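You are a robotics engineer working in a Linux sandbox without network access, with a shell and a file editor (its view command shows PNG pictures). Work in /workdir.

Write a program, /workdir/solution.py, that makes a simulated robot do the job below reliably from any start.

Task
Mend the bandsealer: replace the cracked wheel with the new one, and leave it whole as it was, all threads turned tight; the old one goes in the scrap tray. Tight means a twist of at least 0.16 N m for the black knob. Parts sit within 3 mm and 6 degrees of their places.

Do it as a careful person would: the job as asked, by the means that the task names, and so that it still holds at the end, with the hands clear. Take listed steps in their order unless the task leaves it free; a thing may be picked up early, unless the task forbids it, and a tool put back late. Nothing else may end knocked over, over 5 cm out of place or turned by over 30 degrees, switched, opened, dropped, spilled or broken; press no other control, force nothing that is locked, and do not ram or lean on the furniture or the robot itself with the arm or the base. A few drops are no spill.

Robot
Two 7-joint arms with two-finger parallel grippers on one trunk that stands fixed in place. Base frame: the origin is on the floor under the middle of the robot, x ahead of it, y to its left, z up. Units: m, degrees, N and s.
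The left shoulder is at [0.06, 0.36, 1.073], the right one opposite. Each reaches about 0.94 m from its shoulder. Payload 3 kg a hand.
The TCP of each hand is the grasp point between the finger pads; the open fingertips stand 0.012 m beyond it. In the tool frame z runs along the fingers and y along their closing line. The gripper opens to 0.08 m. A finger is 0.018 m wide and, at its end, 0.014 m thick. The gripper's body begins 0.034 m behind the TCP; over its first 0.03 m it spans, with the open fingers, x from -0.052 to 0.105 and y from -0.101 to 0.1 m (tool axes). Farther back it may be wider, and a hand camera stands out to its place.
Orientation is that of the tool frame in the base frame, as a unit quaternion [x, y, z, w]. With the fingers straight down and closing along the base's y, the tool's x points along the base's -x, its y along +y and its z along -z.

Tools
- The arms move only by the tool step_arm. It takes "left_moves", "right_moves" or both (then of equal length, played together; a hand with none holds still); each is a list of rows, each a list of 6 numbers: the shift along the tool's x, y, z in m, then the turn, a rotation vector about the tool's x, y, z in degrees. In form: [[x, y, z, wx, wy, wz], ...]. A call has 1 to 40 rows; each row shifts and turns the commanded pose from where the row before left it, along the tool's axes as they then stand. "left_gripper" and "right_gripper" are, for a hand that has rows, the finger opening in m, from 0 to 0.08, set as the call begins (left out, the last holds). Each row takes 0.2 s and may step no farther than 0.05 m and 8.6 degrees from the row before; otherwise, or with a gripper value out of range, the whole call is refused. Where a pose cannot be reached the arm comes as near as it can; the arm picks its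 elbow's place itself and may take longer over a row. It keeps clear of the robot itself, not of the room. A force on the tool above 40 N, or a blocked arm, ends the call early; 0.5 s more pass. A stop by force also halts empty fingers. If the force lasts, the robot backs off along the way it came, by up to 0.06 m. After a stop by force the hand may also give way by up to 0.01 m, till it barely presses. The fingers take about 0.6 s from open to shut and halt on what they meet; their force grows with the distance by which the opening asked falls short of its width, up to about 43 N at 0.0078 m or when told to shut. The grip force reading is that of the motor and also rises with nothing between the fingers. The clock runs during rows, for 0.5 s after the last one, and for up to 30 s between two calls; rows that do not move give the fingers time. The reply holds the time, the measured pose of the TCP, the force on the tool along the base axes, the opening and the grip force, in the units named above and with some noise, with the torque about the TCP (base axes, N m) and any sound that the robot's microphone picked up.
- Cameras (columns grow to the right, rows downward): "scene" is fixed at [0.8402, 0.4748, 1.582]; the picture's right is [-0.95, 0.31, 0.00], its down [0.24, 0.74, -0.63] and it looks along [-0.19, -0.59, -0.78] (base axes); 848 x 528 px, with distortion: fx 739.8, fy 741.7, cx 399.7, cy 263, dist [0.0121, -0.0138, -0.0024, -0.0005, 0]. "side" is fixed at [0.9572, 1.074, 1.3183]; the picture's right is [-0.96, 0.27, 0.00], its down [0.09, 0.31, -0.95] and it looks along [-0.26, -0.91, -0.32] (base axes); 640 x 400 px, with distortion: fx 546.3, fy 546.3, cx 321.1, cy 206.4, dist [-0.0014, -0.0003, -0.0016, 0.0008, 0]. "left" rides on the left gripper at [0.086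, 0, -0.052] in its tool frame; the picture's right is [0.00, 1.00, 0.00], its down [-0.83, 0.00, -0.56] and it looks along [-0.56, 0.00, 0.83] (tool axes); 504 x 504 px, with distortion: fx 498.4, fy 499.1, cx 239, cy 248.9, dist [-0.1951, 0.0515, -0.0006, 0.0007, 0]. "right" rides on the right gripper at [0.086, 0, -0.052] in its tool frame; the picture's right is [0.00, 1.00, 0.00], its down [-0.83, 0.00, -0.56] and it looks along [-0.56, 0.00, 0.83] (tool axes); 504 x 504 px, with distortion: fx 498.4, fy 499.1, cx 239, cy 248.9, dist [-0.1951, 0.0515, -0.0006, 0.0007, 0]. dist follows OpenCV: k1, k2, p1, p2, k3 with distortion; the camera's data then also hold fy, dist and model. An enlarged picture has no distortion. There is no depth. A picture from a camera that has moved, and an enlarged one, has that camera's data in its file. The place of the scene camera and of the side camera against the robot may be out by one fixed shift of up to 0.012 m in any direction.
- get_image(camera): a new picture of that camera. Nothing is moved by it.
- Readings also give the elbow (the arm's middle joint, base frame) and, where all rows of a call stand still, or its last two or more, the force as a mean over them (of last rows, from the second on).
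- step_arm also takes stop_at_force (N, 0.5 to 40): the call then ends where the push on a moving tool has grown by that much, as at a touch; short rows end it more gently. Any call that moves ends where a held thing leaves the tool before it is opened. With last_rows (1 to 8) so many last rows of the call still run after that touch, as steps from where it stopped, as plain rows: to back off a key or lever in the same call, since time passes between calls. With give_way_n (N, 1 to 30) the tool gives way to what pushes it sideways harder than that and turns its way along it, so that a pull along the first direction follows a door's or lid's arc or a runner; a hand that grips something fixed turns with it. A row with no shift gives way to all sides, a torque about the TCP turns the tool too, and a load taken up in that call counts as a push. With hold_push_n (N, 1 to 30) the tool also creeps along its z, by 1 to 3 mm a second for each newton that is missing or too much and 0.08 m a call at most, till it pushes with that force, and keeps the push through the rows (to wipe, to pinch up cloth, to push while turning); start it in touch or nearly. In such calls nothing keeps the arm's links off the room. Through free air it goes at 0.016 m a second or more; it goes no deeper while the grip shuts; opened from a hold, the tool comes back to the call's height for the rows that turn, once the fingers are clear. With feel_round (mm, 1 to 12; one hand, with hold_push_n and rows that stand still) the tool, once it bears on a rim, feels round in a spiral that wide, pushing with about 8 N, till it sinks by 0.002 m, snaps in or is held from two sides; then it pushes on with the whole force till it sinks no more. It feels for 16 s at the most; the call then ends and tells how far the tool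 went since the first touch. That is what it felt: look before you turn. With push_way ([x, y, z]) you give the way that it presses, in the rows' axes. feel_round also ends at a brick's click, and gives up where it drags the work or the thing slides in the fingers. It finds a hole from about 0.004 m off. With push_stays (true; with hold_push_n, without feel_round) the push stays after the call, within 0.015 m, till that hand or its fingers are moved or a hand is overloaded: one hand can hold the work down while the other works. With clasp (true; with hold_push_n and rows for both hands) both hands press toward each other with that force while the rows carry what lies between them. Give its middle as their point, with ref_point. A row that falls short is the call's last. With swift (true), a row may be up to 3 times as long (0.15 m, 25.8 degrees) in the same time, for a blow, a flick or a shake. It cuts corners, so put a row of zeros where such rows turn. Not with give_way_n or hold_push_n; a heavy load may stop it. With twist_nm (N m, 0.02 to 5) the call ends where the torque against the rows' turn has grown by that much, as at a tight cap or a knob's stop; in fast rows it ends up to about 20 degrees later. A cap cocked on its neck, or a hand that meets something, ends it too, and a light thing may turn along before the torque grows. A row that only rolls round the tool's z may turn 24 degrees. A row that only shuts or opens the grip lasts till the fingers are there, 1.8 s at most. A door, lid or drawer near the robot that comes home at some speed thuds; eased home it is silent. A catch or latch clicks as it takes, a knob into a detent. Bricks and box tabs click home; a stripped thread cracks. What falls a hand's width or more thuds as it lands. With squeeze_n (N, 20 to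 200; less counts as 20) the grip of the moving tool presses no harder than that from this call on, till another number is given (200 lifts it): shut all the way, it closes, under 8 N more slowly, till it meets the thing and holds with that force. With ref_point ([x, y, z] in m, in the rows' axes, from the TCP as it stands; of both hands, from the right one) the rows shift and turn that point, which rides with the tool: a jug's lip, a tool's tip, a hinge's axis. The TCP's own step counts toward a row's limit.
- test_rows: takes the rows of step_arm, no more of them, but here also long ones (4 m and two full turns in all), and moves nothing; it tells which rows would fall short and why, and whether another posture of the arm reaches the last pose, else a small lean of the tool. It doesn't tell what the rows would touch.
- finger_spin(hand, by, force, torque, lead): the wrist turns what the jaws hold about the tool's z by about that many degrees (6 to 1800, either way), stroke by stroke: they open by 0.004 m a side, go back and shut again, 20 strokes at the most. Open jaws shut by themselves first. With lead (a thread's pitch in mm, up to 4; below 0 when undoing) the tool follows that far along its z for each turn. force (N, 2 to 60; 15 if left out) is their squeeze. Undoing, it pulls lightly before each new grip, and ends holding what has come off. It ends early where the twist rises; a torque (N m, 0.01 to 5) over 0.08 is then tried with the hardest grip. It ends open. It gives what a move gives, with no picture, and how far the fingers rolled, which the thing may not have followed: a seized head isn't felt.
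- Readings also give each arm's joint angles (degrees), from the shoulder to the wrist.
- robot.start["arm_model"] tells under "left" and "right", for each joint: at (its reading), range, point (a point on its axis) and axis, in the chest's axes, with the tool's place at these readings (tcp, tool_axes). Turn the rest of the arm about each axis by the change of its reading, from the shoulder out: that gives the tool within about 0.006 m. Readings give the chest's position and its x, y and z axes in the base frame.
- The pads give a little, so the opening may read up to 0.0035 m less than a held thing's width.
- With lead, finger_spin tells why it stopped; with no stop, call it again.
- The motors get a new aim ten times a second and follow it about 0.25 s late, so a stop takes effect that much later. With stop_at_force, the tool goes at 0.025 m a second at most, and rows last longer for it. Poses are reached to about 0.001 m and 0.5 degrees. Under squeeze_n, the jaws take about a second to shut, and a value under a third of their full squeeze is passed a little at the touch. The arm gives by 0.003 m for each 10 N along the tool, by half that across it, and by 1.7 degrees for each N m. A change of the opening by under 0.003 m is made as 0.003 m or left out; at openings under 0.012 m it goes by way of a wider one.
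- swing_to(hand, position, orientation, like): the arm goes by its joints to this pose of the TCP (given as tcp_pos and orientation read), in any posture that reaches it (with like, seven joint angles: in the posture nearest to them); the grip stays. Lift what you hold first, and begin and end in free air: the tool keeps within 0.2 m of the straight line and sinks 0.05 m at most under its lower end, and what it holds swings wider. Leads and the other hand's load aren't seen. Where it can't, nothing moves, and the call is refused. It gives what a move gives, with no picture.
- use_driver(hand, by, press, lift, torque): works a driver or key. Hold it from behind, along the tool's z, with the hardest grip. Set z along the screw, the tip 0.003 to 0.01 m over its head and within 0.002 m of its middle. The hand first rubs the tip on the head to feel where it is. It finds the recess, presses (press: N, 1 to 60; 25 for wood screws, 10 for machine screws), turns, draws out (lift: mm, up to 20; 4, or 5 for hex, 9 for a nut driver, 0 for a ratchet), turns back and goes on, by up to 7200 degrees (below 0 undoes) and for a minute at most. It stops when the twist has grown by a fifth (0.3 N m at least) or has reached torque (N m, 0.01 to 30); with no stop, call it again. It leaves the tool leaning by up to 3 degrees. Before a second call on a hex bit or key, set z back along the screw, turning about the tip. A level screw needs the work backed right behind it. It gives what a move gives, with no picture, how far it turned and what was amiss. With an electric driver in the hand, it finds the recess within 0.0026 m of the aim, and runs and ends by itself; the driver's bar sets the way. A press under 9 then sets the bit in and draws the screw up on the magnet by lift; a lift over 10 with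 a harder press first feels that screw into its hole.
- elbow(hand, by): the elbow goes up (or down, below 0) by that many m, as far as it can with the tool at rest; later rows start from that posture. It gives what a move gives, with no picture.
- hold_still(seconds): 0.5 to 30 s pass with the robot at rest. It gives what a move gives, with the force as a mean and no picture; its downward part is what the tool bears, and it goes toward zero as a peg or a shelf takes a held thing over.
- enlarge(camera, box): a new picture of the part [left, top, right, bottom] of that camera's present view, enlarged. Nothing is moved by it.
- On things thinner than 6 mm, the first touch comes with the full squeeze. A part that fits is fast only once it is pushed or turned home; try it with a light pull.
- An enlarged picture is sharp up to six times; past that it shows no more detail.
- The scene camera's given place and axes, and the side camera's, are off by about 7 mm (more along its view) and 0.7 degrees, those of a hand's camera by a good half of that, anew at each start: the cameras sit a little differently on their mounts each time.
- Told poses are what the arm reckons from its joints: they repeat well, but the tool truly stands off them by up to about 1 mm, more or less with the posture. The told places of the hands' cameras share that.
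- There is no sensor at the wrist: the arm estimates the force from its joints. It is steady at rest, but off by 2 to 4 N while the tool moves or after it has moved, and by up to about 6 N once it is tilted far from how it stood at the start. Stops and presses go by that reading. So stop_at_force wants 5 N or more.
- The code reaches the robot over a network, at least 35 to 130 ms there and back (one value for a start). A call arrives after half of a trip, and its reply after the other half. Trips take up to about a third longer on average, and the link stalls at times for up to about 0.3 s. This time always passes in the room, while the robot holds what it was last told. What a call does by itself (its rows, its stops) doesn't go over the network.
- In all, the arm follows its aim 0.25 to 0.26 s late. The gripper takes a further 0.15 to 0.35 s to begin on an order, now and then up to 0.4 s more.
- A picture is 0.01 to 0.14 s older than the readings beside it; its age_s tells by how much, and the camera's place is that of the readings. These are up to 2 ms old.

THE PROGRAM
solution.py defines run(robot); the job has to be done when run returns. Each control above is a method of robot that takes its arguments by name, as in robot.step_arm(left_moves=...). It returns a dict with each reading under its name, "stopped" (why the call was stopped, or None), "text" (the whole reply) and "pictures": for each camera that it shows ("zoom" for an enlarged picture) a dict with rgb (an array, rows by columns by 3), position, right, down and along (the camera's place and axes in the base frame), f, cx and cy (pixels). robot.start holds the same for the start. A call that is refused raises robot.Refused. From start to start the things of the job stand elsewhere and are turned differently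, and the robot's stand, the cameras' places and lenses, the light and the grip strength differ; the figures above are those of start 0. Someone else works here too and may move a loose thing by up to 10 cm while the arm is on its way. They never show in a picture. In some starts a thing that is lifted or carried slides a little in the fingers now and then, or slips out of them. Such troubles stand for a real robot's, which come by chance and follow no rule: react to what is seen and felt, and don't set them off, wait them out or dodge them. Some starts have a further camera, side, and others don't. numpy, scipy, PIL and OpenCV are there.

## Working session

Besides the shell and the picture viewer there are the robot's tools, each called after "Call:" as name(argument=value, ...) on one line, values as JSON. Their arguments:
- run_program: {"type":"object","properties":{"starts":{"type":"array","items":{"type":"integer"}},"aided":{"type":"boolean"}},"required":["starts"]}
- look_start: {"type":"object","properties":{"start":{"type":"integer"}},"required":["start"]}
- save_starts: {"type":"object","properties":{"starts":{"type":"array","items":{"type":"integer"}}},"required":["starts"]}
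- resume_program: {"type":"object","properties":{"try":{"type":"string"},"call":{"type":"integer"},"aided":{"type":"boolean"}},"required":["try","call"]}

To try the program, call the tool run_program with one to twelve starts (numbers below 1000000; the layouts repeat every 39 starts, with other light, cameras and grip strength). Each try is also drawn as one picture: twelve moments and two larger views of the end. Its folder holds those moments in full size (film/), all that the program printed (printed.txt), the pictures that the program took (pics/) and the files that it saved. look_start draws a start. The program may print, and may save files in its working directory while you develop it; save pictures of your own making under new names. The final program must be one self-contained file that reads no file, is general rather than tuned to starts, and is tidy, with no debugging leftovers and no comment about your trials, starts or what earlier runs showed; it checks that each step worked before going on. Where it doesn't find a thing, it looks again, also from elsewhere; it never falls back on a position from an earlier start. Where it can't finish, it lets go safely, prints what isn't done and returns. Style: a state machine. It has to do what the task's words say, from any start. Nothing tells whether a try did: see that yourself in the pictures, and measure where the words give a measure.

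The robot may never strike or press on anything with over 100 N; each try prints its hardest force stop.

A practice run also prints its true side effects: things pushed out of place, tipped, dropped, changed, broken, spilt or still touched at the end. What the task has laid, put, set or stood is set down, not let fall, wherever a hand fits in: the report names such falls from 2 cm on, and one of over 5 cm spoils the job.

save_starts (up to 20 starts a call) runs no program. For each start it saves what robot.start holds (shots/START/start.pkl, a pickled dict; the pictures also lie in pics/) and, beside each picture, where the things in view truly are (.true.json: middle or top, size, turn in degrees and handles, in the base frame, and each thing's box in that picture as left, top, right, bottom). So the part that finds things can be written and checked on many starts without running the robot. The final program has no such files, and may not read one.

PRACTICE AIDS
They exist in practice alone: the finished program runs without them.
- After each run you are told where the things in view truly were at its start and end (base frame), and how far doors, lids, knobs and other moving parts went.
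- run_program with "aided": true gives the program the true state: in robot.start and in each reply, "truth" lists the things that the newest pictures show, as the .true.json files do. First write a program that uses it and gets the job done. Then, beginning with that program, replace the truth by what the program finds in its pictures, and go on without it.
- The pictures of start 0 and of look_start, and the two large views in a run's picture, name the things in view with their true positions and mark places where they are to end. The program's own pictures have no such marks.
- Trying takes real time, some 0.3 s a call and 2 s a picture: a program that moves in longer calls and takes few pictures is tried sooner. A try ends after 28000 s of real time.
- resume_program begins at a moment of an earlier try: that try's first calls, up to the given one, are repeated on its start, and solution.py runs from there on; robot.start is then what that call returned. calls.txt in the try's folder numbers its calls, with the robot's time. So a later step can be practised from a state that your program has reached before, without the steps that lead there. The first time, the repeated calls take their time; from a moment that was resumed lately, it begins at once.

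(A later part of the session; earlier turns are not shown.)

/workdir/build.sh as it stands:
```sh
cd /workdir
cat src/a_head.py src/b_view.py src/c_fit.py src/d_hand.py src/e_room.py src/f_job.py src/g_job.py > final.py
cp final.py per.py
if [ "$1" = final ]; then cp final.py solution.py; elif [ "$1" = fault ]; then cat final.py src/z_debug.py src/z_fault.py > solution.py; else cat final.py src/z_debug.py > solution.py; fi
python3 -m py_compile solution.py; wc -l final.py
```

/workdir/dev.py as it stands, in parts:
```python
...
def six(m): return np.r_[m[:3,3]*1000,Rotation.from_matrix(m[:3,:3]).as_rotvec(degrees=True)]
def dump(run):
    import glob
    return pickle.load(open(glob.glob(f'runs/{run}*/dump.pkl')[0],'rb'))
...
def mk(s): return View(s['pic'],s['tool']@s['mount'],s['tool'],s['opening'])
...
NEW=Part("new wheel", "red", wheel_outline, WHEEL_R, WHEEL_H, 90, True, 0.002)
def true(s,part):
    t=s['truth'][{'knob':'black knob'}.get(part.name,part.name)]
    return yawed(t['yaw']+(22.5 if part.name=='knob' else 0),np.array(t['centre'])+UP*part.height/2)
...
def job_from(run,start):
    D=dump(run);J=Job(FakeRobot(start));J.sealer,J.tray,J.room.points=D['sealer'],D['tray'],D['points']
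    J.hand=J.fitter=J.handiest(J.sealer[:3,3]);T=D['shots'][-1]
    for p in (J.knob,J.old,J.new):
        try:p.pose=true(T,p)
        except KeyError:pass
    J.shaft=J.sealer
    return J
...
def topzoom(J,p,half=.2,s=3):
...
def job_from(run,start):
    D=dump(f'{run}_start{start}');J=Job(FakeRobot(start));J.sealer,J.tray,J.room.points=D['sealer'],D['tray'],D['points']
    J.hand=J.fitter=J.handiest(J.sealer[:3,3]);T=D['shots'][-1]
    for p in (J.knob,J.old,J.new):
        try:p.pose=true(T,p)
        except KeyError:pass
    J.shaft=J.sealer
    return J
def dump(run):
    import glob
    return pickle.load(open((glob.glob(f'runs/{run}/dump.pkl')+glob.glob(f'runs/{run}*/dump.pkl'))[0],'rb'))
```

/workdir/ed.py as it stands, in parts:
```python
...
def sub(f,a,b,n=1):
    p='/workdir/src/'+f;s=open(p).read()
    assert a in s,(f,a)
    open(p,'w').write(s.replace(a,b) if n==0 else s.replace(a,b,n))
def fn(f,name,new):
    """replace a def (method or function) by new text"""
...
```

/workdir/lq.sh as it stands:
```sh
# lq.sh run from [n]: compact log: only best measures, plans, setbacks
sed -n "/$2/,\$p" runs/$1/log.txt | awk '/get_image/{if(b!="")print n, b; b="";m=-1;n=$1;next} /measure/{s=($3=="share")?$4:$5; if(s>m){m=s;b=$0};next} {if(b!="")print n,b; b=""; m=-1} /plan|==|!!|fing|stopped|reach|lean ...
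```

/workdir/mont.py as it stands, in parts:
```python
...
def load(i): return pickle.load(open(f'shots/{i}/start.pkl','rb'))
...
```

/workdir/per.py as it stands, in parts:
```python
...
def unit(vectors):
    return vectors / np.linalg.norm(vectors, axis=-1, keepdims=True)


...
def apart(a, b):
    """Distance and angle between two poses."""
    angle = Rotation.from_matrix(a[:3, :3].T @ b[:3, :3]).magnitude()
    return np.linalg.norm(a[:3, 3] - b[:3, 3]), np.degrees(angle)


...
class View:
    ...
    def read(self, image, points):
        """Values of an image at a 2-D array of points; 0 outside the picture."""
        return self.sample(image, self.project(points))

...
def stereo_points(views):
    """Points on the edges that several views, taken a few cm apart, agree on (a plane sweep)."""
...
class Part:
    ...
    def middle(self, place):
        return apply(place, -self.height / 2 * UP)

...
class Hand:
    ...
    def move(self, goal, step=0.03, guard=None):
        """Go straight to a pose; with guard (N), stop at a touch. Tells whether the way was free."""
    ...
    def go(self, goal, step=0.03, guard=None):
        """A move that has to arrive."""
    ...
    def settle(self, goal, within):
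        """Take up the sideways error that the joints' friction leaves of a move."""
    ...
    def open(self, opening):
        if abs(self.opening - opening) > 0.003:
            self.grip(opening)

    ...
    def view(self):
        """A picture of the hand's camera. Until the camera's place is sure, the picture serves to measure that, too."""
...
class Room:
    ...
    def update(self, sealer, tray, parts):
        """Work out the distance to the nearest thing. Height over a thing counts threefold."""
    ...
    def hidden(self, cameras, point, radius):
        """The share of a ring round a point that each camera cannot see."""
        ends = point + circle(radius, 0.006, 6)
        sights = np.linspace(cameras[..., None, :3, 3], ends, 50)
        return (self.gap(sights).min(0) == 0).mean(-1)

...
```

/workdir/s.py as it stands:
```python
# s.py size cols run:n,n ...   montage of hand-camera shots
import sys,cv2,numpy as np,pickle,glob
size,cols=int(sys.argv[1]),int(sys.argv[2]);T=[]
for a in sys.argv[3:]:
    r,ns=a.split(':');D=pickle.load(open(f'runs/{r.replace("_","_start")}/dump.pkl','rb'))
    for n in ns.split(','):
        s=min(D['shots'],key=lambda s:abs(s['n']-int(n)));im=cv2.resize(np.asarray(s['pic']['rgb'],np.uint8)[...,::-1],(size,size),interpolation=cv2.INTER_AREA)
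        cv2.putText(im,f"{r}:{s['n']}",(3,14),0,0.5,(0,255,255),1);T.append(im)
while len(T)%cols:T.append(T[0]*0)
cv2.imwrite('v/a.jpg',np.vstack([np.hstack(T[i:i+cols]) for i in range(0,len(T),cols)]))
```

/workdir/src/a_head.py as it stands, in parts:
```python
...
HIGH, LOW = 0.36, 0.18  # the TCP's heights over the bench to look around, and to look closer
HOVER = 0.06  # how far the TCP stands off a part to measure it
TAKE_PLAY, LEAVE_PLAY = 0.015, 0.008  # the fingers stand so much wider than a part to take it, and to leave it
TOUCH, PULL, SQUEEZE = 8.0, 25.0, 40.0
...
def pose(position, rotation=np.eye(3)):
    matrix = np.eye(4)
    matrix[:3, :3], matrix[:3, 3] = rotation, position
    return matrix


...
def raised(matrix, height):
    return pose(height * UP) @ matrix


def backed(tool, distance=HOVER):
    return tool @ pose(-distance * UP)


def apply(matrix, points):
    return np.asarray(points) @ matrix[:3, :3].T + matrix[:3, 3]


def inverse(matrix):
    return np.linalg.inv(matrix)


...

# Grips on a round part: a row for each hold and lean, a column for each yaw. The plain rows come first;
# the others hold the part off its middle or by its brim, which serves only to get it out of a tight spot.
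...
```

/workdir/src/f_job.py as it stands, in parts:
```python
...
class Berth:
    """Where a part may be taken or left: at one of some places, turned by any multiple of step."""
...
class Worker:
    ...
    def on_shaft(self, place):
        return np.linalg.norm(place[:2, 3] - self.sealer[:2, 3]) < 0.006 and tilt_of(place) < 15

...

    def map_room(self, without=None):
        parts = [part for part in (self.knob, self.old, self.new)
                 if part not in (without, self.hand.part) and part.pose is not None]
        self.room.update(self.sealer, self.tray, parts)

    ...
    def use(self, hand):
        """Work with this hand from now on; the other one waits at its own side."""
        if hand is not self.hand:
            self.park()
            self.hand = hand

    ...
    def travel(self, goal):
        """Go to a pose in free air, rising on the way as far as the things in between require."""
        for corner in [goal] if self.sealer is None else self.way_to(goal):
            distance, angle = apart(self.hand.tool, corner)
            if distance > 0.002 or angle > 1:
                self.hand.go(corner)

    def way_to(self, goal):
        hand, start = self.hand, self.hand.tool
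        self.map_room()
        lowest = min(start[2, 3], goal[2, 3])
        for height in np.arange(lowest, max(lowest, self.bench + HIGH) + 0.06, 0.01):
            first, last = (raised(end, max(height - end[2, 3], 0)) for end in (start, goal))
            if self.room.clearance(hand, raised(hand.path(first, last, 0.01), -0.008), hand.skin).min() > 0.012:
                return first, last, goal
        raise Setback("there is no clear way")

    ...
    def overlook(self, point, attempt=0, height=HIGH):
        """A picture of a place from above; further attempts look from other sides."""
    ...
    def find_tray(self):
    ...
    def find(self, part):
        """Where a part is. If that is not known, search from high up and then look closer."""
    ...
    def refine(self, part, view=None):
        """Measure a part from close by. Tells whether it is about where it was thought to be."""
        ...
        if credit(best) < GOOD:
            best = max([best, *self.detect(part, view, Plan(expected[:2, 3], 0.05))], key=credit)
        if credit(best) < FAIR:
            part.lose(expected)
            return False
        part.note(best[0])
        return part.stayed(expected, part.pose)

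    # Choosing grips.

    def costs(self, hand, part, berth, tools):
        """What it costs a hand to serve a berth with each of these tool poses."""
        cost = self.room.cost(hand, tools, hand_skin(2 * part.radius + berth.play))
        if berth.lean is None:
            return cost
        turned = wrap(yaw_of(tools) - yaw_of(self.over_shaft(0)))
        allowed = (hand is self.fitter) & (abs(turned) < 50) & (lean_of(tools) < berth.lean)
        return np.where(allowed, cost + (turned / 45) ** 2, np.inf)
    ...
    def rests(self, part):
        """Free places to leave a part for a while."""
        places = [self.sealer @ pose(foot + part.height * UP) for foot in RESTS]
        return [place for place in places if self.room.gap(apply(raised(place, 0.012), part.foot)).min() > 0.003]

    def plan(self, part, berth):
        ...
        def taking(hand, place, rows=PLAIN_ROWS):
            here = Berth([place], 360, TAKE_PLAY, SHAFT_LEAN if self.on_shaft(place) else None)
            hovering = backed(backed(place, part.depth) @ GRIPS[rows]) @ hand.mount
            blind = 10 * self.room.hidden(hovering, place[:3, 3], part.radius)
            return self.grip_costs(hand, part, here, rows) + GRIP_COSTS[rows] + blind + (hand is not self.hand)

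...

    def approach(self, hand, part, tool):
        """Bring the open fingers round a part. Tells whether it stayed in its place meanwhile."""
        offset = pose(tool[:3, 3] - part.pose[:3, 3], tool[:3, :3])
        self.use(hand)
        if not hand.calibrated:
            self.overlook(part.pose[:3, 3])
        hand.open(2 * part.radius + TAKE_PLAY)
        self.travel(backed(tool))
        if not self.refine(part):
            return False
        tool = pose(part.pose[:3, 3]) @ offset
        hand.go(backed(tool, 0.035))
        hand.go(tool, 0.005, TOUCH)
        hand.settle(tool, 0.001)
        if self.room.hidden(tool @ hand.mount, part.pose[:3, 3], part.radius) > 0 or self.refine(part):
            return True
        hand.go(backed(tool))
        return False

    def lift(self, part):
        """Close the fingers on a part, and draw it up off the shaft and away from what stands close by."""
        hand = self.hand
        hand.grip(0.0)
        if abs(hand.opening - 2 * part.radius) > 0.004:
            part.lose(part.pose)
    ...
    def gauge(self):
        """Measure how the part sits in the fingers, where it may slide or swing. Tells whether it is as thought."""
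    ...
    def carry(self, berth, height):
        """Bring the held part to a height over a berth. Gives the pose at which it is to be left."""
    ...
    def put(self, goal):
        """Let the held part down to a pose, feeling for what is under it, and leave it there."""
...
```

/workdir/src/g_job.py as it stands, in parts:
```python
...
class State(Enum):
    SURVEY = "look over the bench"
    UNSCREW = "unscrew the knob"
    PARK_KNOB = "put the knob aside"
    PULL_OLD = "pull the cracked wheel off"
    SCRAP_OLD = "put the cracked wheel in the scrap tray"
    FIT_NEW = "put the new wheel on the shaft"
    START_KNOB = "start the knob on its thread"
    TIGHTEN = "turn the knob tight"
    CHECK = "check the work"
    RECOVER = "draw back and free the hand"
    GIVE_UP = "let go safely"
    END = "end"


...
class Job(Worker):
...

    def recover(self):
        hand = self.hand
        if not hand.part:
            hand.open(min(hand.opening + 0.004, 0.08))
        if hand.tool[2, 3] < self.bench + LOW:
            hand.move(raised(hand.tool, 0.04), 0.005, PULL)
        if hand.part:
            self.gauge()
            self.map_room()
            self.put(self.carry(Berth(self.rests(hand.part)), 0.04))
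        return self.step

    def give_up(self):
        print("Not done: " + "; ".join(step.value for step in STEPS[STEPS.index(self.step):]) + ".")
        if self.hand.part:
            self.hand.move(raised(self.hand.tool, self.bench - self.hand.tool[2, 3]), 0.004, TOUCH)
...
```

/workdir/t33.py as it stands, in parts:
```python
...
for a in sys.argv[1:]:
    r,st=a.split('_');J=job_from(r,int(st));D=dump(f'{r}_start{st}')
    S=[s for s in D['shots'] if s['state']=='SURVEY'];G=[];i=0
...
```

View /workdir/v/a.jpg

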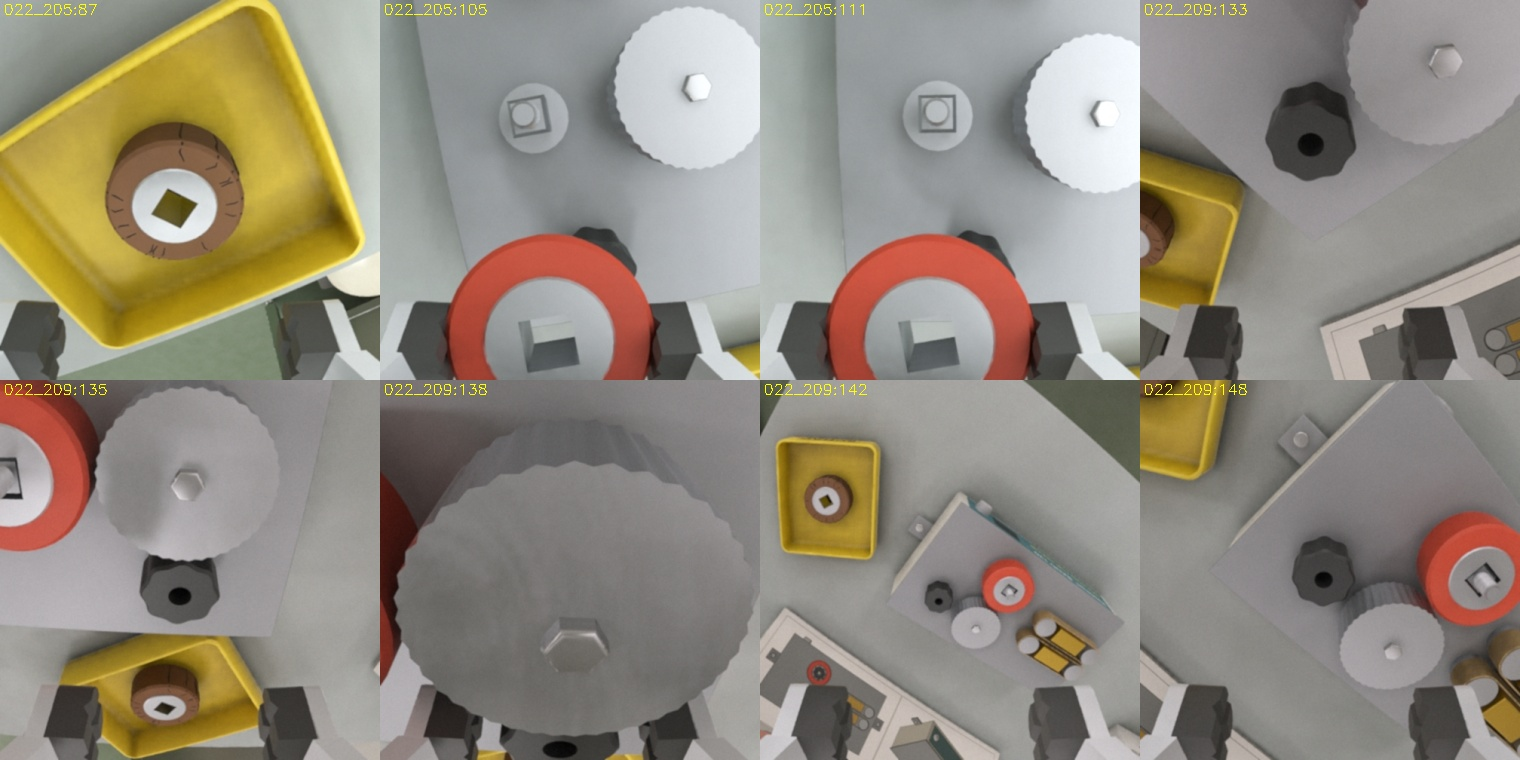

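```bash
cd /workdir && export OMP_NUM_THREADS=1 && cat > e7.py <<'EOF'
from ed import *
sub('a_head.py','''HOVER = 0.06''','''CRUISE = 0.13  # its least height on the way, which clears the loose things wherever they may have been moved
HOVER = 0.06''')
sub('f_job.py','''        lowest = min(start[2, 3], goal[2, 3])
''','''        lowest = max(min(start[2, 3], goal[2, 3]), self.bench + CRUISE * (sideways(start, goal) > 0.03))
''')
sub('a_head.py','''# Grips on a round part''','''def sideways(a, b):
    """The level distance between two poses."""
    return np.linalg.norm(a[:2, 3] - b[:2, 3])


# Grips on a round part''')
sub('f_job.py','''np.linalg.norm(place[:2, 3] - self.sealer[:2, 3]) < 0.006''','''sideways(place, self.sealer) < 0.006''')
fn('f_job.py','map_room','''
    def placed_parts(self):
        """The parts that are not in the hand and whose places are known."""
        return [part for part in (self.knob, self.old, self.new) if part is not self.hand.part and part.pose is not None]

    def map_room(self, without=None):
        self.room.update(self.sealer, self.tray, [part for part in self.placed_parts() if part is not without])
''')
sub('f_job.py','''    # Choosing grips.
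''','''    def review(self, place):
        """Look whether the loose things round a place are still where they were."""
        if self.tray is not None and sideways(self.tray, place) < 0.22:
            self.find_tray()
        for part in self.placed_parts():
            if sideways(part.pose, place) < 0.2 and not self.on_shaft(part.pose):
                self.refine(part, self.overlook(part.middle(part.pose), height=LOW))
                self.find(part)

    # Choosing grips.
''')
sub('f_job.py','self.room.hidden(hovering, place[:3, 3], part.radius)','self.room.hidden(hovering, part.middle(place), 0.8 * part.radius)')
fn('f_job.py','approach','''
    def approach(self, hand, part, tool):
        """Bring the open fingers round a part. Tells whether it stayed in its place meanwhile."""
        offset = pose(tool[:3, 3] - part.pose[:3, 3], tool[:3, :3])
        self.use(hand)
        if not hand.calibrated:
            self.overlook(part.pose[:3, 3])
        hand.open(2 * part.radius + TAKE_PLAY)
        self.travel(backed(tool))
        if not self.refine(part):
            return False
        place, tool = part.pose, pose(part.pose[:3, 3]) @ offset
        hand.go(backed(tool, 0.035))
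        hand.go(tool, 0.005, TOUCH)
        hand.settle(tool, 0.001)
        if self.refine(part):
            return True
        self.map_room(without=part)
        if self.room.hidden(tool @ hand.mount, part.middle(place), 0.8 * part.radius) > 0:
            part.pose = place
            return True
        hand.go(backed(tool))
        return False
''')
fn('g_job.py','recover','''
    def recover(self):
        hand = self.hand
        if not hand.part:
            hand.open(min(hand.opening + 0.004, 0.08))
        if hand.tool[2, 3] < self.bench + LOW:
            hand.move(raised(hand.tool, 0.04), 0.005, PULL)
        if hand.part:
            self.gauge()
        self.review(hand.tool)
        if hand.part:
            self.map_room()
            self.put(self.carry(Berth(self.rests(hand.part)), 0.04))
        return self.step
''')
sub('g_job.py','RECOVER = "draw back and free the hand"','RECOVER = "draw back, look around and free the hand"')
EOF
python3 e7.py && sh build.sh && cat > t36.py <<'EOF'
# when are things moved?
from dev import *
import glob
for r in sorted(glob.glob('runs/01[67]*')+glob.glob('runs/02*')):
    try: D=pickle.load(open(r+'/dump.pkl','rb'))
    except Exception: continue
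    S=D['shots'];P=open(r+'/printed.txt').read()
    for nm in ('black knob','new wheel','scrap tray','cracked wheel'):
        for a,b in zip(S,S[1:]):
            if nm in a['truth'] and a['held'] is None and b['held'] is None or nm=='scrap tray' and nm in a['truth']:
                p,q=(np.array(s['truth'][nm]['centre']) for s in (a,b))
                if .012<np.linalg.norm(p-q)<.11 and abs(p[2]-q[2])<.002: print(r[5:],nm,a['n'],b['n'],b['state'],'%.0f mm'%(1000*np.linalg.norm(p-q)),apply(inverse(D['sealer']),q)*1000,'SLIP' if 'slipped' in P else '')
EOF
python3 t36.py
```

```text
1520 final.py
016_start20 new wheel 104 109 FIT_NEW 70 mm [-229.76   99.65  -82.82] 
016_start34 new wheel 81 84 FIT_NEW 66 mm [-420.72   34.04  -83.32] 
016_start34 new wheel 84 86 FIT_NEW 12 mm [-431.72   29.04  -83.32] 
016_start38 new wheel 98 103 FIT_NEW 76 mm [-258.37  190.66  -83.91] SLIP
017_start20 new wheel 92 100 FIT_NEW 21 mm [-306.46   89.6   -83.31] SLIP
017_start34 new wheel 92 95 FIT_NEW 72 mm [-431.59   70.51  -83.46] 
017_start38 new wheel 94 102 FIT_NEW 13 mm [-279.98  105.44  -84.15] SLIP
020_start17 new wheel 109 112 FIT_NEW 71 mm [-236.78  170.57  -82.65] SLIP
020_start21 black knob 111 114 START_KNOB 41 mm [ 49.06  40.15 -19.4 ] 
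020_start36 new wheel 91 101 FIT_NEW 19 mm [-209.97  111.49  -82.76] SLIP
021_start10 new wheel 101 109 FIT_NEW 14 mm [-354.66   41.61  -83.82] SLIP
022_start143 new wheel 117 125 FIT_NEW 14 mm [-223.94  -36.01  -82.97] SLIP
022_start205 black knob 87 93 FIT_NEW 67 mm [ 60.48  11.63 -19.11] 
022_start208 new wheel 87 92 FIT_NEW 39 mm [-211.5   112.62  -83.55] 
022_start208 new wheel 92 94 FIT_NEW 55 mm [-187.27  162.03  -83.55] 
022_start209 black knob 130 133 START_KNOB 30 mm [ 47.66  54.38 -19.6 ] SLIP
```

Call:
run_program(starts=[205,209,210,211,212,213,214,215,216,217,218,219], aided=true)

```text
start 205: the program ran to its end; ended at 731 s after 217 calls; force stops 0; side effects: none; picture: runs/023_start205/film.png
truly, at the start (base frame, m): new wheel middle [0.942, 0.27, 0.752], turned -172.0 degrees; black knob middle [0.658, 0.063, 0.846], turned -135.0 degrees; cracked wheel middle [0.658, 0.063, 0.824], turned -135.0 degrees; band scrap top [0.598, -0.185, 0.744], turned -136.0 degrees; scrap tray middle [0.598, -0.185, 0.755], turned -136.0 degrees; band sealer leaflet middle [0.954, -0.153, 0.873], turned -127.0 degrees
truly, at the end (base frame, m): new wheel middle [0.659, 0.063, 0.824], turned -135.0 degrees; black knob middle [0.658, 0.063, 0.846], turned -63.0 degrees; cracked wheel middle [0.607, -0.186, 0.756], turned 135.0 degrees; band scrap top [0.599, -0.185, 0.744], turned -136.0 degrees
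Could not put the new wheel on the shaft: the new wheel slipped out of the fingers.
The new wheel is on, the knob is tight, and the cracked wheel lies in the scrap tray.
{'FIT_NEW': 2} END

start 209: the program ran to its end; ended at 588 s after 147 calls; force stops 0; side effects: none; picture: runs/023_start209/film.png
truly, at the start (base frame, m): new wheel middle [0.667, 0.163, 0.752], turned -74.0 degrees; black knob middle [0.658, 0.063, 0.846], turned -135.0 degrees; cracked wheel middle [0.658, 0.063, 0.824], turned -135.0 degrees; band scrap top [0.552, -0.116, 0.744], turned -105.0 degrees; scrap tray middle [0.552, -0.116, 0.755], turned -105.0 degrees
truly, at the end (base frame, m): new wheel middle [0.659, 0.063, 0.824], turned -45.0 degrees; black knob middle [0.658, 0.063, 0.846], turned -96.0 degrees; cracked wheel middle [0.551, -0.115, 0.756], turned 165.0 degrees; band scrap top [0.552, -0.115, 0.744], turned -105.0 degrees
The new wheel is on, the knob is tight, and the cracked wheel lies in the scrap tray.
{} END

start 210: the program ran to its end; ended at 611 s after 146 calls; force stops 0; side effects: none; picture: runs/023_start210/film.png
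truly, at the start (base frame, m): new wheel middle [0.792, 0.251, 0.752], turned -76.0 degrees; black knob middle [0.552, 0.24, 0.846], turned -135.0 degrees; cracked wheel middle [0.552, 0.24, 0.824], turned -135.0 degrees; band scrap top [0.554, 0.016, 0.744], turned -99.0 degrees; scrap tray middle [0.554, 0.016, 0.755], turned -99.0 degrees; band sealer leaflet middle [0.773, -0.076, 0.873], turned -136.0 degrees
truly, at the end (base frame, m): new wheel middle [0.552, 0.24, 0.824], turned -45.0 degrees; black knob middle [0.552, 0.24, 0.846], turned -42.0 degrees; cracked wheel middle [0.554, 0.013, 0.756], turned 111.0 degrees; band scrap top [0.555, 0.015, 0.744], turned -99.0 degrees
The new wheel is on, the knob is tight, and the cracked wheel lies in the scrap tray.
{} END

start 211: the program ran to its end; ended at 597 s after 148 calls; force stops 0; side effects: none; picture: runs/023_start211/film.png
truly, at the start (base frame, m): new wheel middle [0.791, 0.314, 0.752], turned 71.0 degrees; black knob middle [0.588, 0.204, 0.846], turned -135.0 degrees; cracked wheel middle [0.588, 0.204, 0.824], turned -135.0 degrees; band scrap top [0.52, 0.014, 0.744], turned -119.0 degrees; scrap tray middle [0.52, 0.014, 0.755], turned -119.0 degrees; band sealer leaflet middle [0.793, -0.067, 0.873], turned -137.0 degrees
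truly, at the end (base frame, m): new wheel middle [0.588, 0.205, 0.824], turned -135.0 degrees; black knob middle [0.588, 0.204, 0.846], turned -37.0 degrees; cracked wheel middle [0.52, 0.014, 0.756], turned 150.0 degrees; band scrap top [0.52, 0.014, 0.744], turned -119.0 degrees
The new wheel is on, the knob is tight, and the cracked wheel lies in the scrap tray.
{} END

start 212: the program ran to its end; ended at 632 s after 177 calls; force stops 0; side effects: none; picture: runs/023_start212/film.png
truly, at the start (base frame, m): new wheel middle [0.806, 0.232, 0.752], turned 142.0 degrees; black knob middle [0.588, 0.205, 0.846], turned -135.0 degrees; cracked wheel middle [0.588, 0.205, 0.824], turned -135.0 degrees; band scrap top [0.495, 0.02, 0.744], turned -109.0 degrees; scrap tray middle [0.495, 0.02, 0.755], turned -109.0 degrees
truly, at the end (base frame, m): new wheel middle [0.588, 0.205, 0.824], turned 135.0 degrees; black knob middle [0.588, 0.205, 0.846], turned -37.0 degrees; cracked wheel middle [0.495, 0.02, 0.756], turned 162.0 degrees; band scrap top [0.495, 0.02, 0.744], turned -109.0 degrees
Could not pull the cracked wheel off: the cracked wheel slipped out of the fingers.
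The new wheel is on, the knob is tight, and the cracked wheel lies in the scrap tray.
{'PULL_OLD': 2} END

start 213: the program ran to its end; ended at 587 s after 145 calls; force stops 0; side effects: none; picture: runs/023_start213/film.png
truly, at the start (base frame, m): new wheel middle [0.782, 0.297, 0.752], turned -126.0 degrees; black knob middle [0.552, 0.24, 0.846], turned -135.0 degrees; cracked wheel middle [0.552, 0.24, 0.824], turned -135.0 degrees; band scrap top [0.478, 0.078, 0.744], turned -129.0 degrees; scrap tray middle [0.478, 0.078, 0.755], turned -129.0 degrees
truly, at the end (base frame, m): new wheel middle [0.552, 0.24, 0.824], turned -44.0 degrees; black knob middle [0.552, 0.24, 0.846], turned -19.0 degrees; cracked wheel middle [0.479, 0.078, 0.756], turned 141.0 degrees; band scrap top [0.478, 0.078, 0.744], turned -129.0 degrees
The new wheel is on, the knob is tight, and the cracked wheel lies in the scrap tray.
{} END

start 214: the program ran to its end; ended at 627 s after 169 calls; force stops 0; side effects: none; picture: runs/023_start214/film.png
truly, at the start (base frame, m): new wheel middle [0.663, -0.505, 0.752], turned -82.0 degrees; black knob middle [0.61, -0.321, 0.846], turned 180.0 degrees; cracked wheel middle [0.61, -0.321, 0.824], turned 180.0 degrees; band scrap top [0.398, -0.447, 0.744], turned -172.0 degrees; scrap tray middle [0.398, -0.447, 0.755], turned -172.0 degrees
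truly, at the end (base frame, m): new wheel middle [0.61, -0.321, 0.824], turned 90.0 degrees; black knob middle [0.61, -0.321, 0.846], turned 167.0 degrees; cracked wheel middle [0.396, -0.447, 0.756], turned -140.0 degrees; band scrap top [0.397, -0.447, 0.744], turned -172.0 degrees; scrap tray middle [0.397, -0.447, 0.755], turned -172.0 degrees
The new wheel is on, the knob is tight, and the cracked wheel lies in the scrap tray.
{} END

start 215: the program ran to its end; ended at 963 s after 382 calls; force stops 0; side effects: none; picture: runs/023_start215/film.png
truly, at the start (base frame, m): new wheel middle [0.817, 0.096, 0.752], turned -97.0 degrees; black knob middle [0.721, -0.19, 0.846], turned -90.0 degrees; cracked wheel middle [0.721, -0.19, 0.824], turned -90.0 degrees; band scrap top [0.799, -0.39, 0.744], turned -69.0 degrees
truly, at the end (base frame, m): new wheel middle [0.721, -0.19, 0.824], turned 90.0 degrees; black knob middle [0.721, -0.19, 0.846], turned -43.0 degrees; cracked wheel middle [0.798, -0.39, 0.756], turned -39.0 degrees; band scrap top [0.799, -0.389, 0.744], turned -69.0 degrees
Could not look over the bench: the new wheel is not to be seen.
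Could not look over the bench: the new wheel is not to be seen.
Could not look over the bench: the new wheel is not to be seen.
Could not put the new wheel on the shaft: the new wheel cannot be reached.
The new wheel is on, the knob is tight, and the cracked wheel lies in the scrap tray.
{'SURVEY': 4, 'FIT_NEW': 2} END

start 216: the program ran to its end; ended at 647 s after 154 calls; force stops 0; side effects: none; picture: runs/023_start216/film.png
truly, at the start (base frame, m): new wheel middle [0.834, -0.367, 0.752], turned -75.0 degrees; black knob middle [0.56, -0.171, 0.846], turned 180.0 degrees; cracked wheel middle [0.56, -0.171, 0.824], turned -180.0 degrees; band scrap top [0.368, -0.24, 0.744], turned 160.0 degrees; band sealer leaflet middle [0.517, -0.536, 0.873], turned -173.0 degrees; scrap tray middle [0.368, -0.24, 0.755], turned 160.0 degrees
truly, at the end (base frame, m): new wheel middle [0.56, -0.171, 0.824], turned 180.0 degrees; black knob middle [0.56, -0.171, 0.846], turned -19.0 degrees; cracked wheel middle [0.366, -0.242, 0.756], turned -111.0 degrees; band scrap top [0.368, -0.239, 0.744], turned 160.0 degrees; band sealer leaflet middle [0.517, -0.536, 0.873], turned -173.0 degrees
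The new wheel is on, the knob is tight, and the cracked wheel lies in the scrap tray.
{} END

start 217: the program ran to its end; ended at 605 s after 155 calls; force stops 0; side effects: none; picture: runs/023_start217/film.png
truly, at the start (base frame, m): new wheel middle [0.832, 0.284, 0.752], turned 43.0 degrees; black knob middle [0.588, 0.134, 0.846], turned -135.0 degrees; cracked wheel middle [0.588, 0.134, 0.824], turned -135.0 degrees; band scrap top [0.489, -0.002, 0.744], turned -126.0 degrees; scrap tray middle [0.489, -0.002, 0.755], turned -126.0 degrees; band sealer leaflet middle [0.863, -0.04, 0.873], turned -138.0 degrees
truly, at the end (base frame, m): new wheel middle [0.588, 0.134, 0.824], turned 43.0 degrees; black knob middle [0.588, 0.134, 0.846], turned -155.0 degrees; cracked wheel middle [0.492, -0.001, 0.756], turned -96.0 degrees; band scrap top [0.489, -0.002, 0.744], turned -126.0 degrees
The new wheel is on, the knob is tight, and the cracked wheel lies in the scrap tray.
{} END

start 218: the program ran to its end; ended at 606 s after 154 calls; force stops 0; side effects: none; picture: runs/023_start218/film.png
truly, at the start (base frame, m): new wheel middle [0.897, 0.281, 0.752], turned 176.0 degrees; black knob middle [0.623, 0.099, 0.846], turned -135.0 degrees; cracked wheel middle [0.623, 0.099, 0.824], turned -135.0 degrees; band scrap top [0.508, -0.043, 0.744], turned -108.0 degrees; scrap tray middle [0.508, -0.043, 0.755], turned -108.0 degrees; band sealer leaflet middle [0.89, -0.02, 0.873], turned -146.0 degrees
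truly, at the end (base frame, m): new wheel middle [0.623, 0.099, 0.824], turned -42.0 degrees; black knob middle [0.623, 0.099, 0.846], turned 29.0 degrees; cracked wheel middle [0.509, -0.045, 0.756], turned 101.0 degrees; band scrap top [0.508, -0.044, 0.744], turned -108.0 degrees
The new wheel is on, the knob is tight, and the cracked wheel lies in the scrap tray.
{} END

start 219: the program ran to its end; ended at 588 s after 147 calls; force stops 0; side effects: none; picture: runs/023_start219/film.png
truly, at the start (base frame, m): new wheel middle [0.784, 0.092, 0.752], turned -139.0 degrees; black knob middle [0.623, 0.169, 0.846], turned -135.0 degrees; cracked wheel middle [0.623, 0.169, 0.824], turned -135.0 degrees; band scrap top [0.577, -0.058, 0.744], turned -118.0 degrees; scrap tray middle [0.577, -0.058, 0.755], turned -118.0 degrees; band sealer leaflet middle [0.864, -0.102, 0.873], turned -143.0 degrees
truly, at the end (base frame, m): new wheel middle [0.623, 0.169, 0.824], turned 45.0 degrees; black knob middle [0.623, 0.169, 0.846], turned -33.0 degrees; cracked wheel middle [0.577, -0.058, 0.756], turned 153.0 degrees; band scrap top [0.577, -0.058, 0.744], turned -118.0 degrees
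The new wheel is on, the knob is tight, and the cracked wheel lies in the scrap tray.
{} END
```

```bash
cd /workdir && sh lq.sh 023_start215 "== survey" 26 150; sh lq.sh 023_start215 "== fit_new" 12 150;  python3 s.py 380 4 023_215:22,28,30,36,38,40,46,48
```

```text
== survey cpu 2
   fit finger_outline share 1.00 at [519.5 -114.7 1153.2 123.1 85.6 26.6]
19  new wheel share 0.13 d 0.61 tilt 55.1 err [293.1 -178.6 5.1] yaw 12.0 tt 0
21  new wheel share 1.00 d 0.47 tilt 0.3 err [2.3 1.1 -4.3] yaw -1.0 tt 0
27  new wheel share 1.00 d 0.46 tilt 0.3 err [2.1 1.4 -1.6] yaw -0.3 tt 0
33  new wheel share 1.00 d 0.48 tilt 0.3 err [2.2 1.5 -4.3] yaw 0.9 tt 0
39  new wheel share 1.00 d 0.62 tilt 0.7 err [7.9 6.6 -8.7] yaw 3.3 tt 0
45  new wheel share 1.00 d 0.54 tilt 0.2 err [6.0 -1.7 -6.3] yaw -0.3 tt 0
53  new wheel share 1.00 d 0.51 tilt 0.3 err [3.2 2.3 -4.3] yaw 1.4 tt 0
59  new wheel share 0.34 d 0.54 tilt 46.7 err [238.8 -170.4 31.4] yaw 10.0 tt 0
!! setback the new wheel is not to be seen
== recover cpu 43
== survey cpu 43
82  new wheel share 0.15 d 0.68 tilt 25.9 err [326.6 -217.5 -15.5] yaw -24.6 tt 0
84  new wheel share 1.00 d 0.47 tilt 0.2 err [2.0 1.2 -3.5] yaw -0.2 tt 0
90  new wheel share 1.00 d 0.46 tilt 0.3 err [2.2 0.8 -2.8] yaw -0.5 tt 0
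96  new wheel share 1.00 d 0.48 tilt 0.3 err [2.7 1.3 -4.6] yaw 0.5 tt 0
102  new wheel share 1.00 d 0.62 tilt 0.8 err [7.1 5.8 -7.3] yaw 1.1 tt 0
108  new wheel share 1.00 d 0.54 tilt 0.2 err [5.7 -1.2 -6.6] yaw -0.3 tt 0
116  new wheel share 1.00 d 0.51 tilt 0.2 err [3.2 2.5 -4.2] yaw 0.5 tt 0
122  new wheel share 0.30 d 0.54 tilt 49.3 err [237.9 -171.0 32.5] yaw -0.3 tt 0
!! setback the new wheel is not to be seen
== recover cpu 86
== survey cpu 86
149  new wheel share 0.13 d 0.62 tilt 45.6 err [270.8 -199.3 7.2] yaw 7.3 tt 0
151  new wheel share 1.00 d 0.47 tilt 0.4 err [1.9 1.4 -4.1] yaw 0.5 tt 0
== fit_new cpu 155
!! setback the new wheel cannot be reached
== recover cpu 159
== fit_new cpu 159
290  new wheel share 1.00 d 0.48 tilt 0.2 err [1.9 1.0 -4.3] yaw -1.4 tt 0
296  new wheel share 1.00 d 0.28 tilt 0.3 err [1.6 0.5 -2.2] yaw 0.9 tt 0
   plan new wheel left yaw(sealer) 104 lean 20 off [-2.0 -1.0 -2.0] gap 18 strain 0.4 [-0.16 -0.1 -0.072]
   fit finger_outline share 0.92 at [559.0 50.4 1148.7 99.0 117.8 36.6]
308  new wheel share 1.00 d 0.14 tilt 0.3 err [0.5 0.2 0.6] yaw 0.2 tt 0
311  new wheel share 0.80 d 0.10 tilt 0.1 err [0.6 0.2 0.6] yaw 0.0 tt 0
312 step l 1 gripper=0.0  t 678.1 [0.816 0.0955 0.7629] yaw 14.3 lean 20.0 w 0.0519  
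317  new wheel share 0.72 d 0.10 tilt 0.4 err [-0.5 -1.0 0.3] yaw -0.0 tt 0
```

View /workdir/v/a.jpg

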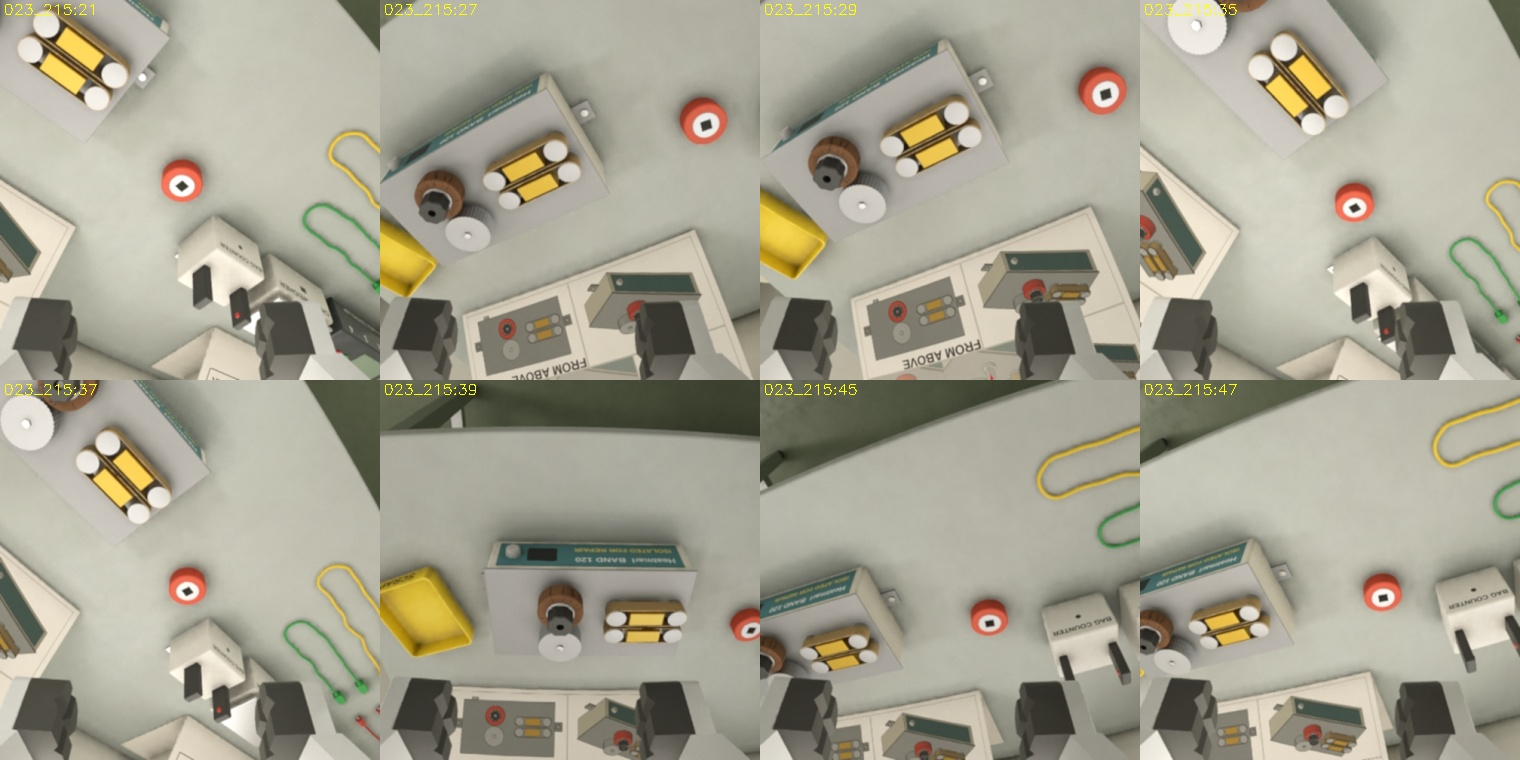

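```bash
cd /workdir && export OMP_NUM_THREADS=1 && cat > t31.py <<'EOF'
from dev import *
import sys
r,st=sys.argv[1].split('_');J=job_from(r,int(st));D=dump(f'{r}_start{st}')
S=D['shots'];G=[];i=0
while i+2<len(S):
    if S[i+1]['n']==S[i]['n']+2 and S[i+2]['n']==S[i]['n']+4 and apart(S[i]['tool'],S[i+1]['tool'])[1]<2 and .03<apart(S[i]['tool'],S[i+1]['tool'])[0]<.05: G.append(S[i:i+3]);i+=3
    else:i+=1
J.new.pose=true([s for s in S if 'new wheel' in s['truth']][0],NEW)
T=[]
for g in G[:8]:
    vs=[mk(s) for s in g]
    J.room.points=P=stereo_points(vs);im=topzoom(J,J.new.pose[:3,3],half=.18,s=2).copy();cv2.putText(im,str(g[0]['n']),(3,14),0,.5,(255,255,255));T.append(im)
    n=np.linalg.norm((P-J.new.pose[:3,3])[:,:2],axis=1)<.035
    print(g[0]['n'],len(P),'wheel z pct',np.percentile(P[n,2],[5,50,95,100]).round(3) if n.any() else '',[six(inverse(vs[0].told)@v.told).round(1).tolist() for v in vs[1:]],[s['pic'].get('age_s') for s in g])
while len(T)%4:T.append(T[0]*0)
cv2.imwrite('v/a.jpg',np.vstack([np.hstack(T[i:i+4]) for i in range(0,len(T),4)]))
EOF
python3 t31.py 023_215
```

```text
9 12625 wheel z pct  [[-12.0, 37.0, 12.9, 0.0, 0.1, -0.0], [-0.1, -15.0, -40.2, -0.3, 0.0, 0.2]] [0.133, 0.118, 0.104]
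21 7648 wheel z pct [0.74 0.76 0.8  0.82] [[-39.0, -0.3, -13.4, -0.1, -0.0, 0.0], [0.7, -14.8, -40.9, -0.1, -0.1, 0.0]] [0.107, 0.112, 0.131]
27 12974 wheel z pct [0.74 0.76 0.77 0.78] [[-19.9, 34.4, 11.9, 0.0, 0.0, -0.1], [-0.5, -15.3, -40.6, -0.0, 0.0, -0.1]] [0.135, 0.13, 0.115]
33 10040 wheel z pct [0.74 0.76 0.77 0.78] [[-36.6, -8.3, -17.6, 0.0, -0.0, 0.1], [0.6, -15.4, -40.1, -0.1, -0.2, -0.1]] [0.107, 0.118, 0.104]
39 13210 wheel z pct [0.74 0.75 0.76 0.76] [[-37.9, 16.4, -0.2, 0.1, 0.1, -0.1], [0.0, -15.0, -40.4, 0.0, 0.0, -0.1]] [0.119, 0.12, 0.105]
45 12778 wheel z pct [0.73 0.76 0.76 0.77] [[-17.0, 36.5, 12.1, -0.0, 0.1, 0.0], [-0.0, -15.8, -40.8, -0.0, 0.1, 0.0]] [0.113, 0.111, 0.119]
53 16916 wheel z pct [0.74 0.76 0.77 0.78] [[-39.3, 12.4, -1.5, -0.0, -0.0, 0.1], [0.0, -7.6, -42.5, -0.1, -0.0, 0.1]] [0.131, 0.119, 0.104]
72 7720 wheel z pct  [[-11.8, 37.0, 13.4, 0.0, 0.1, -0.1], [0.2, -15.6, -40.4, 0.0, 0.1, -0.1]] [0.133, 0.109, 0.118]
```

View /workdir/v/a.jpg

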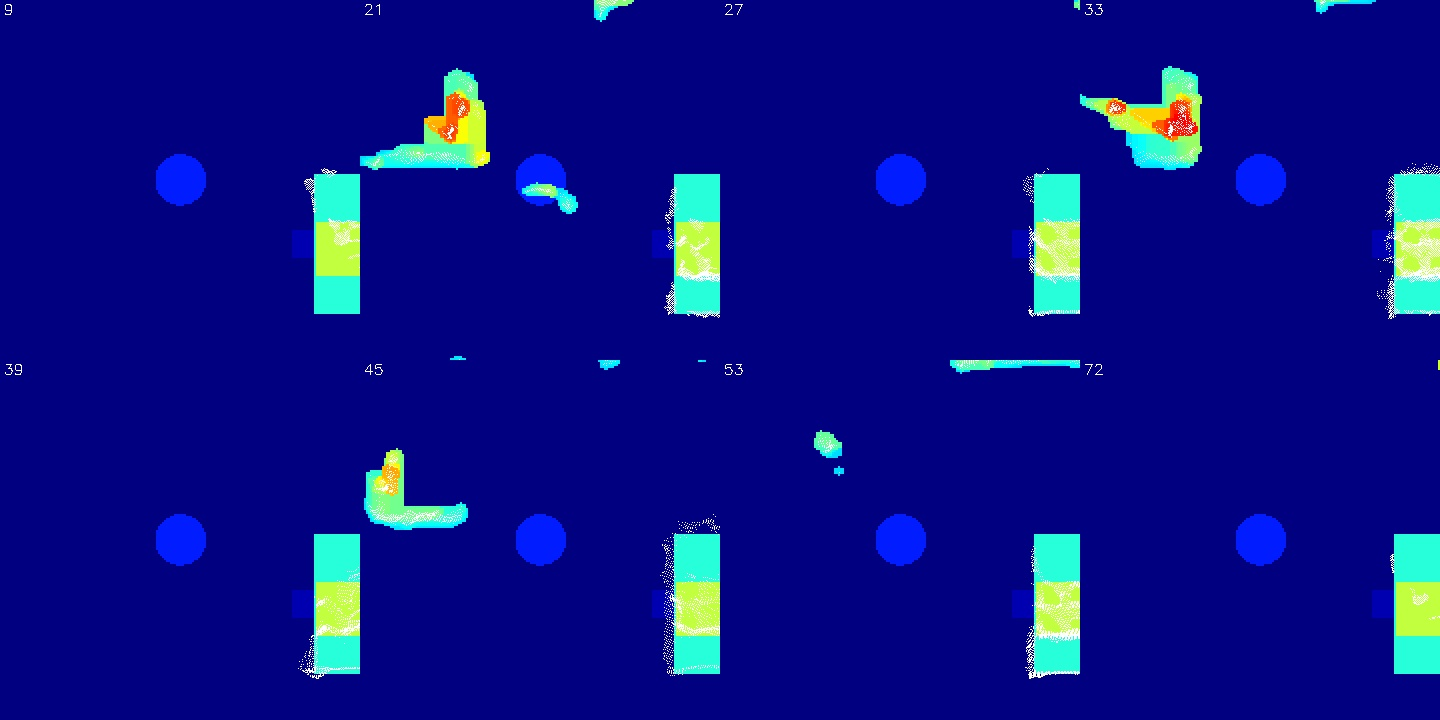

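```bash
cd /workdir && export OMP_NUM_THREADS=1 && cat > e7.py <<'EOF'
from ed import *
fn('f_job.py','scan','''
    def scan(self, view):
        """Add what a view shows to the map, with two more pictures from a little to the side and behind."""
        views, inward = [view], self.hand.shoulder - view.tool[:3, 3]
        for axis in unit(view.tool[:3, :2].T * [1, 1, 0]):
            self.hand.move(pose(np.copysign(0.04, axis @ inward) * axis) @ view.tool)
            views.append(self.hand.view())
        self.room.points = np.vstack([self.room.points, stereo_points(views)])
''')
EOF
python3 e7.py && sh build.sh
```

```text
1519 final.py
```

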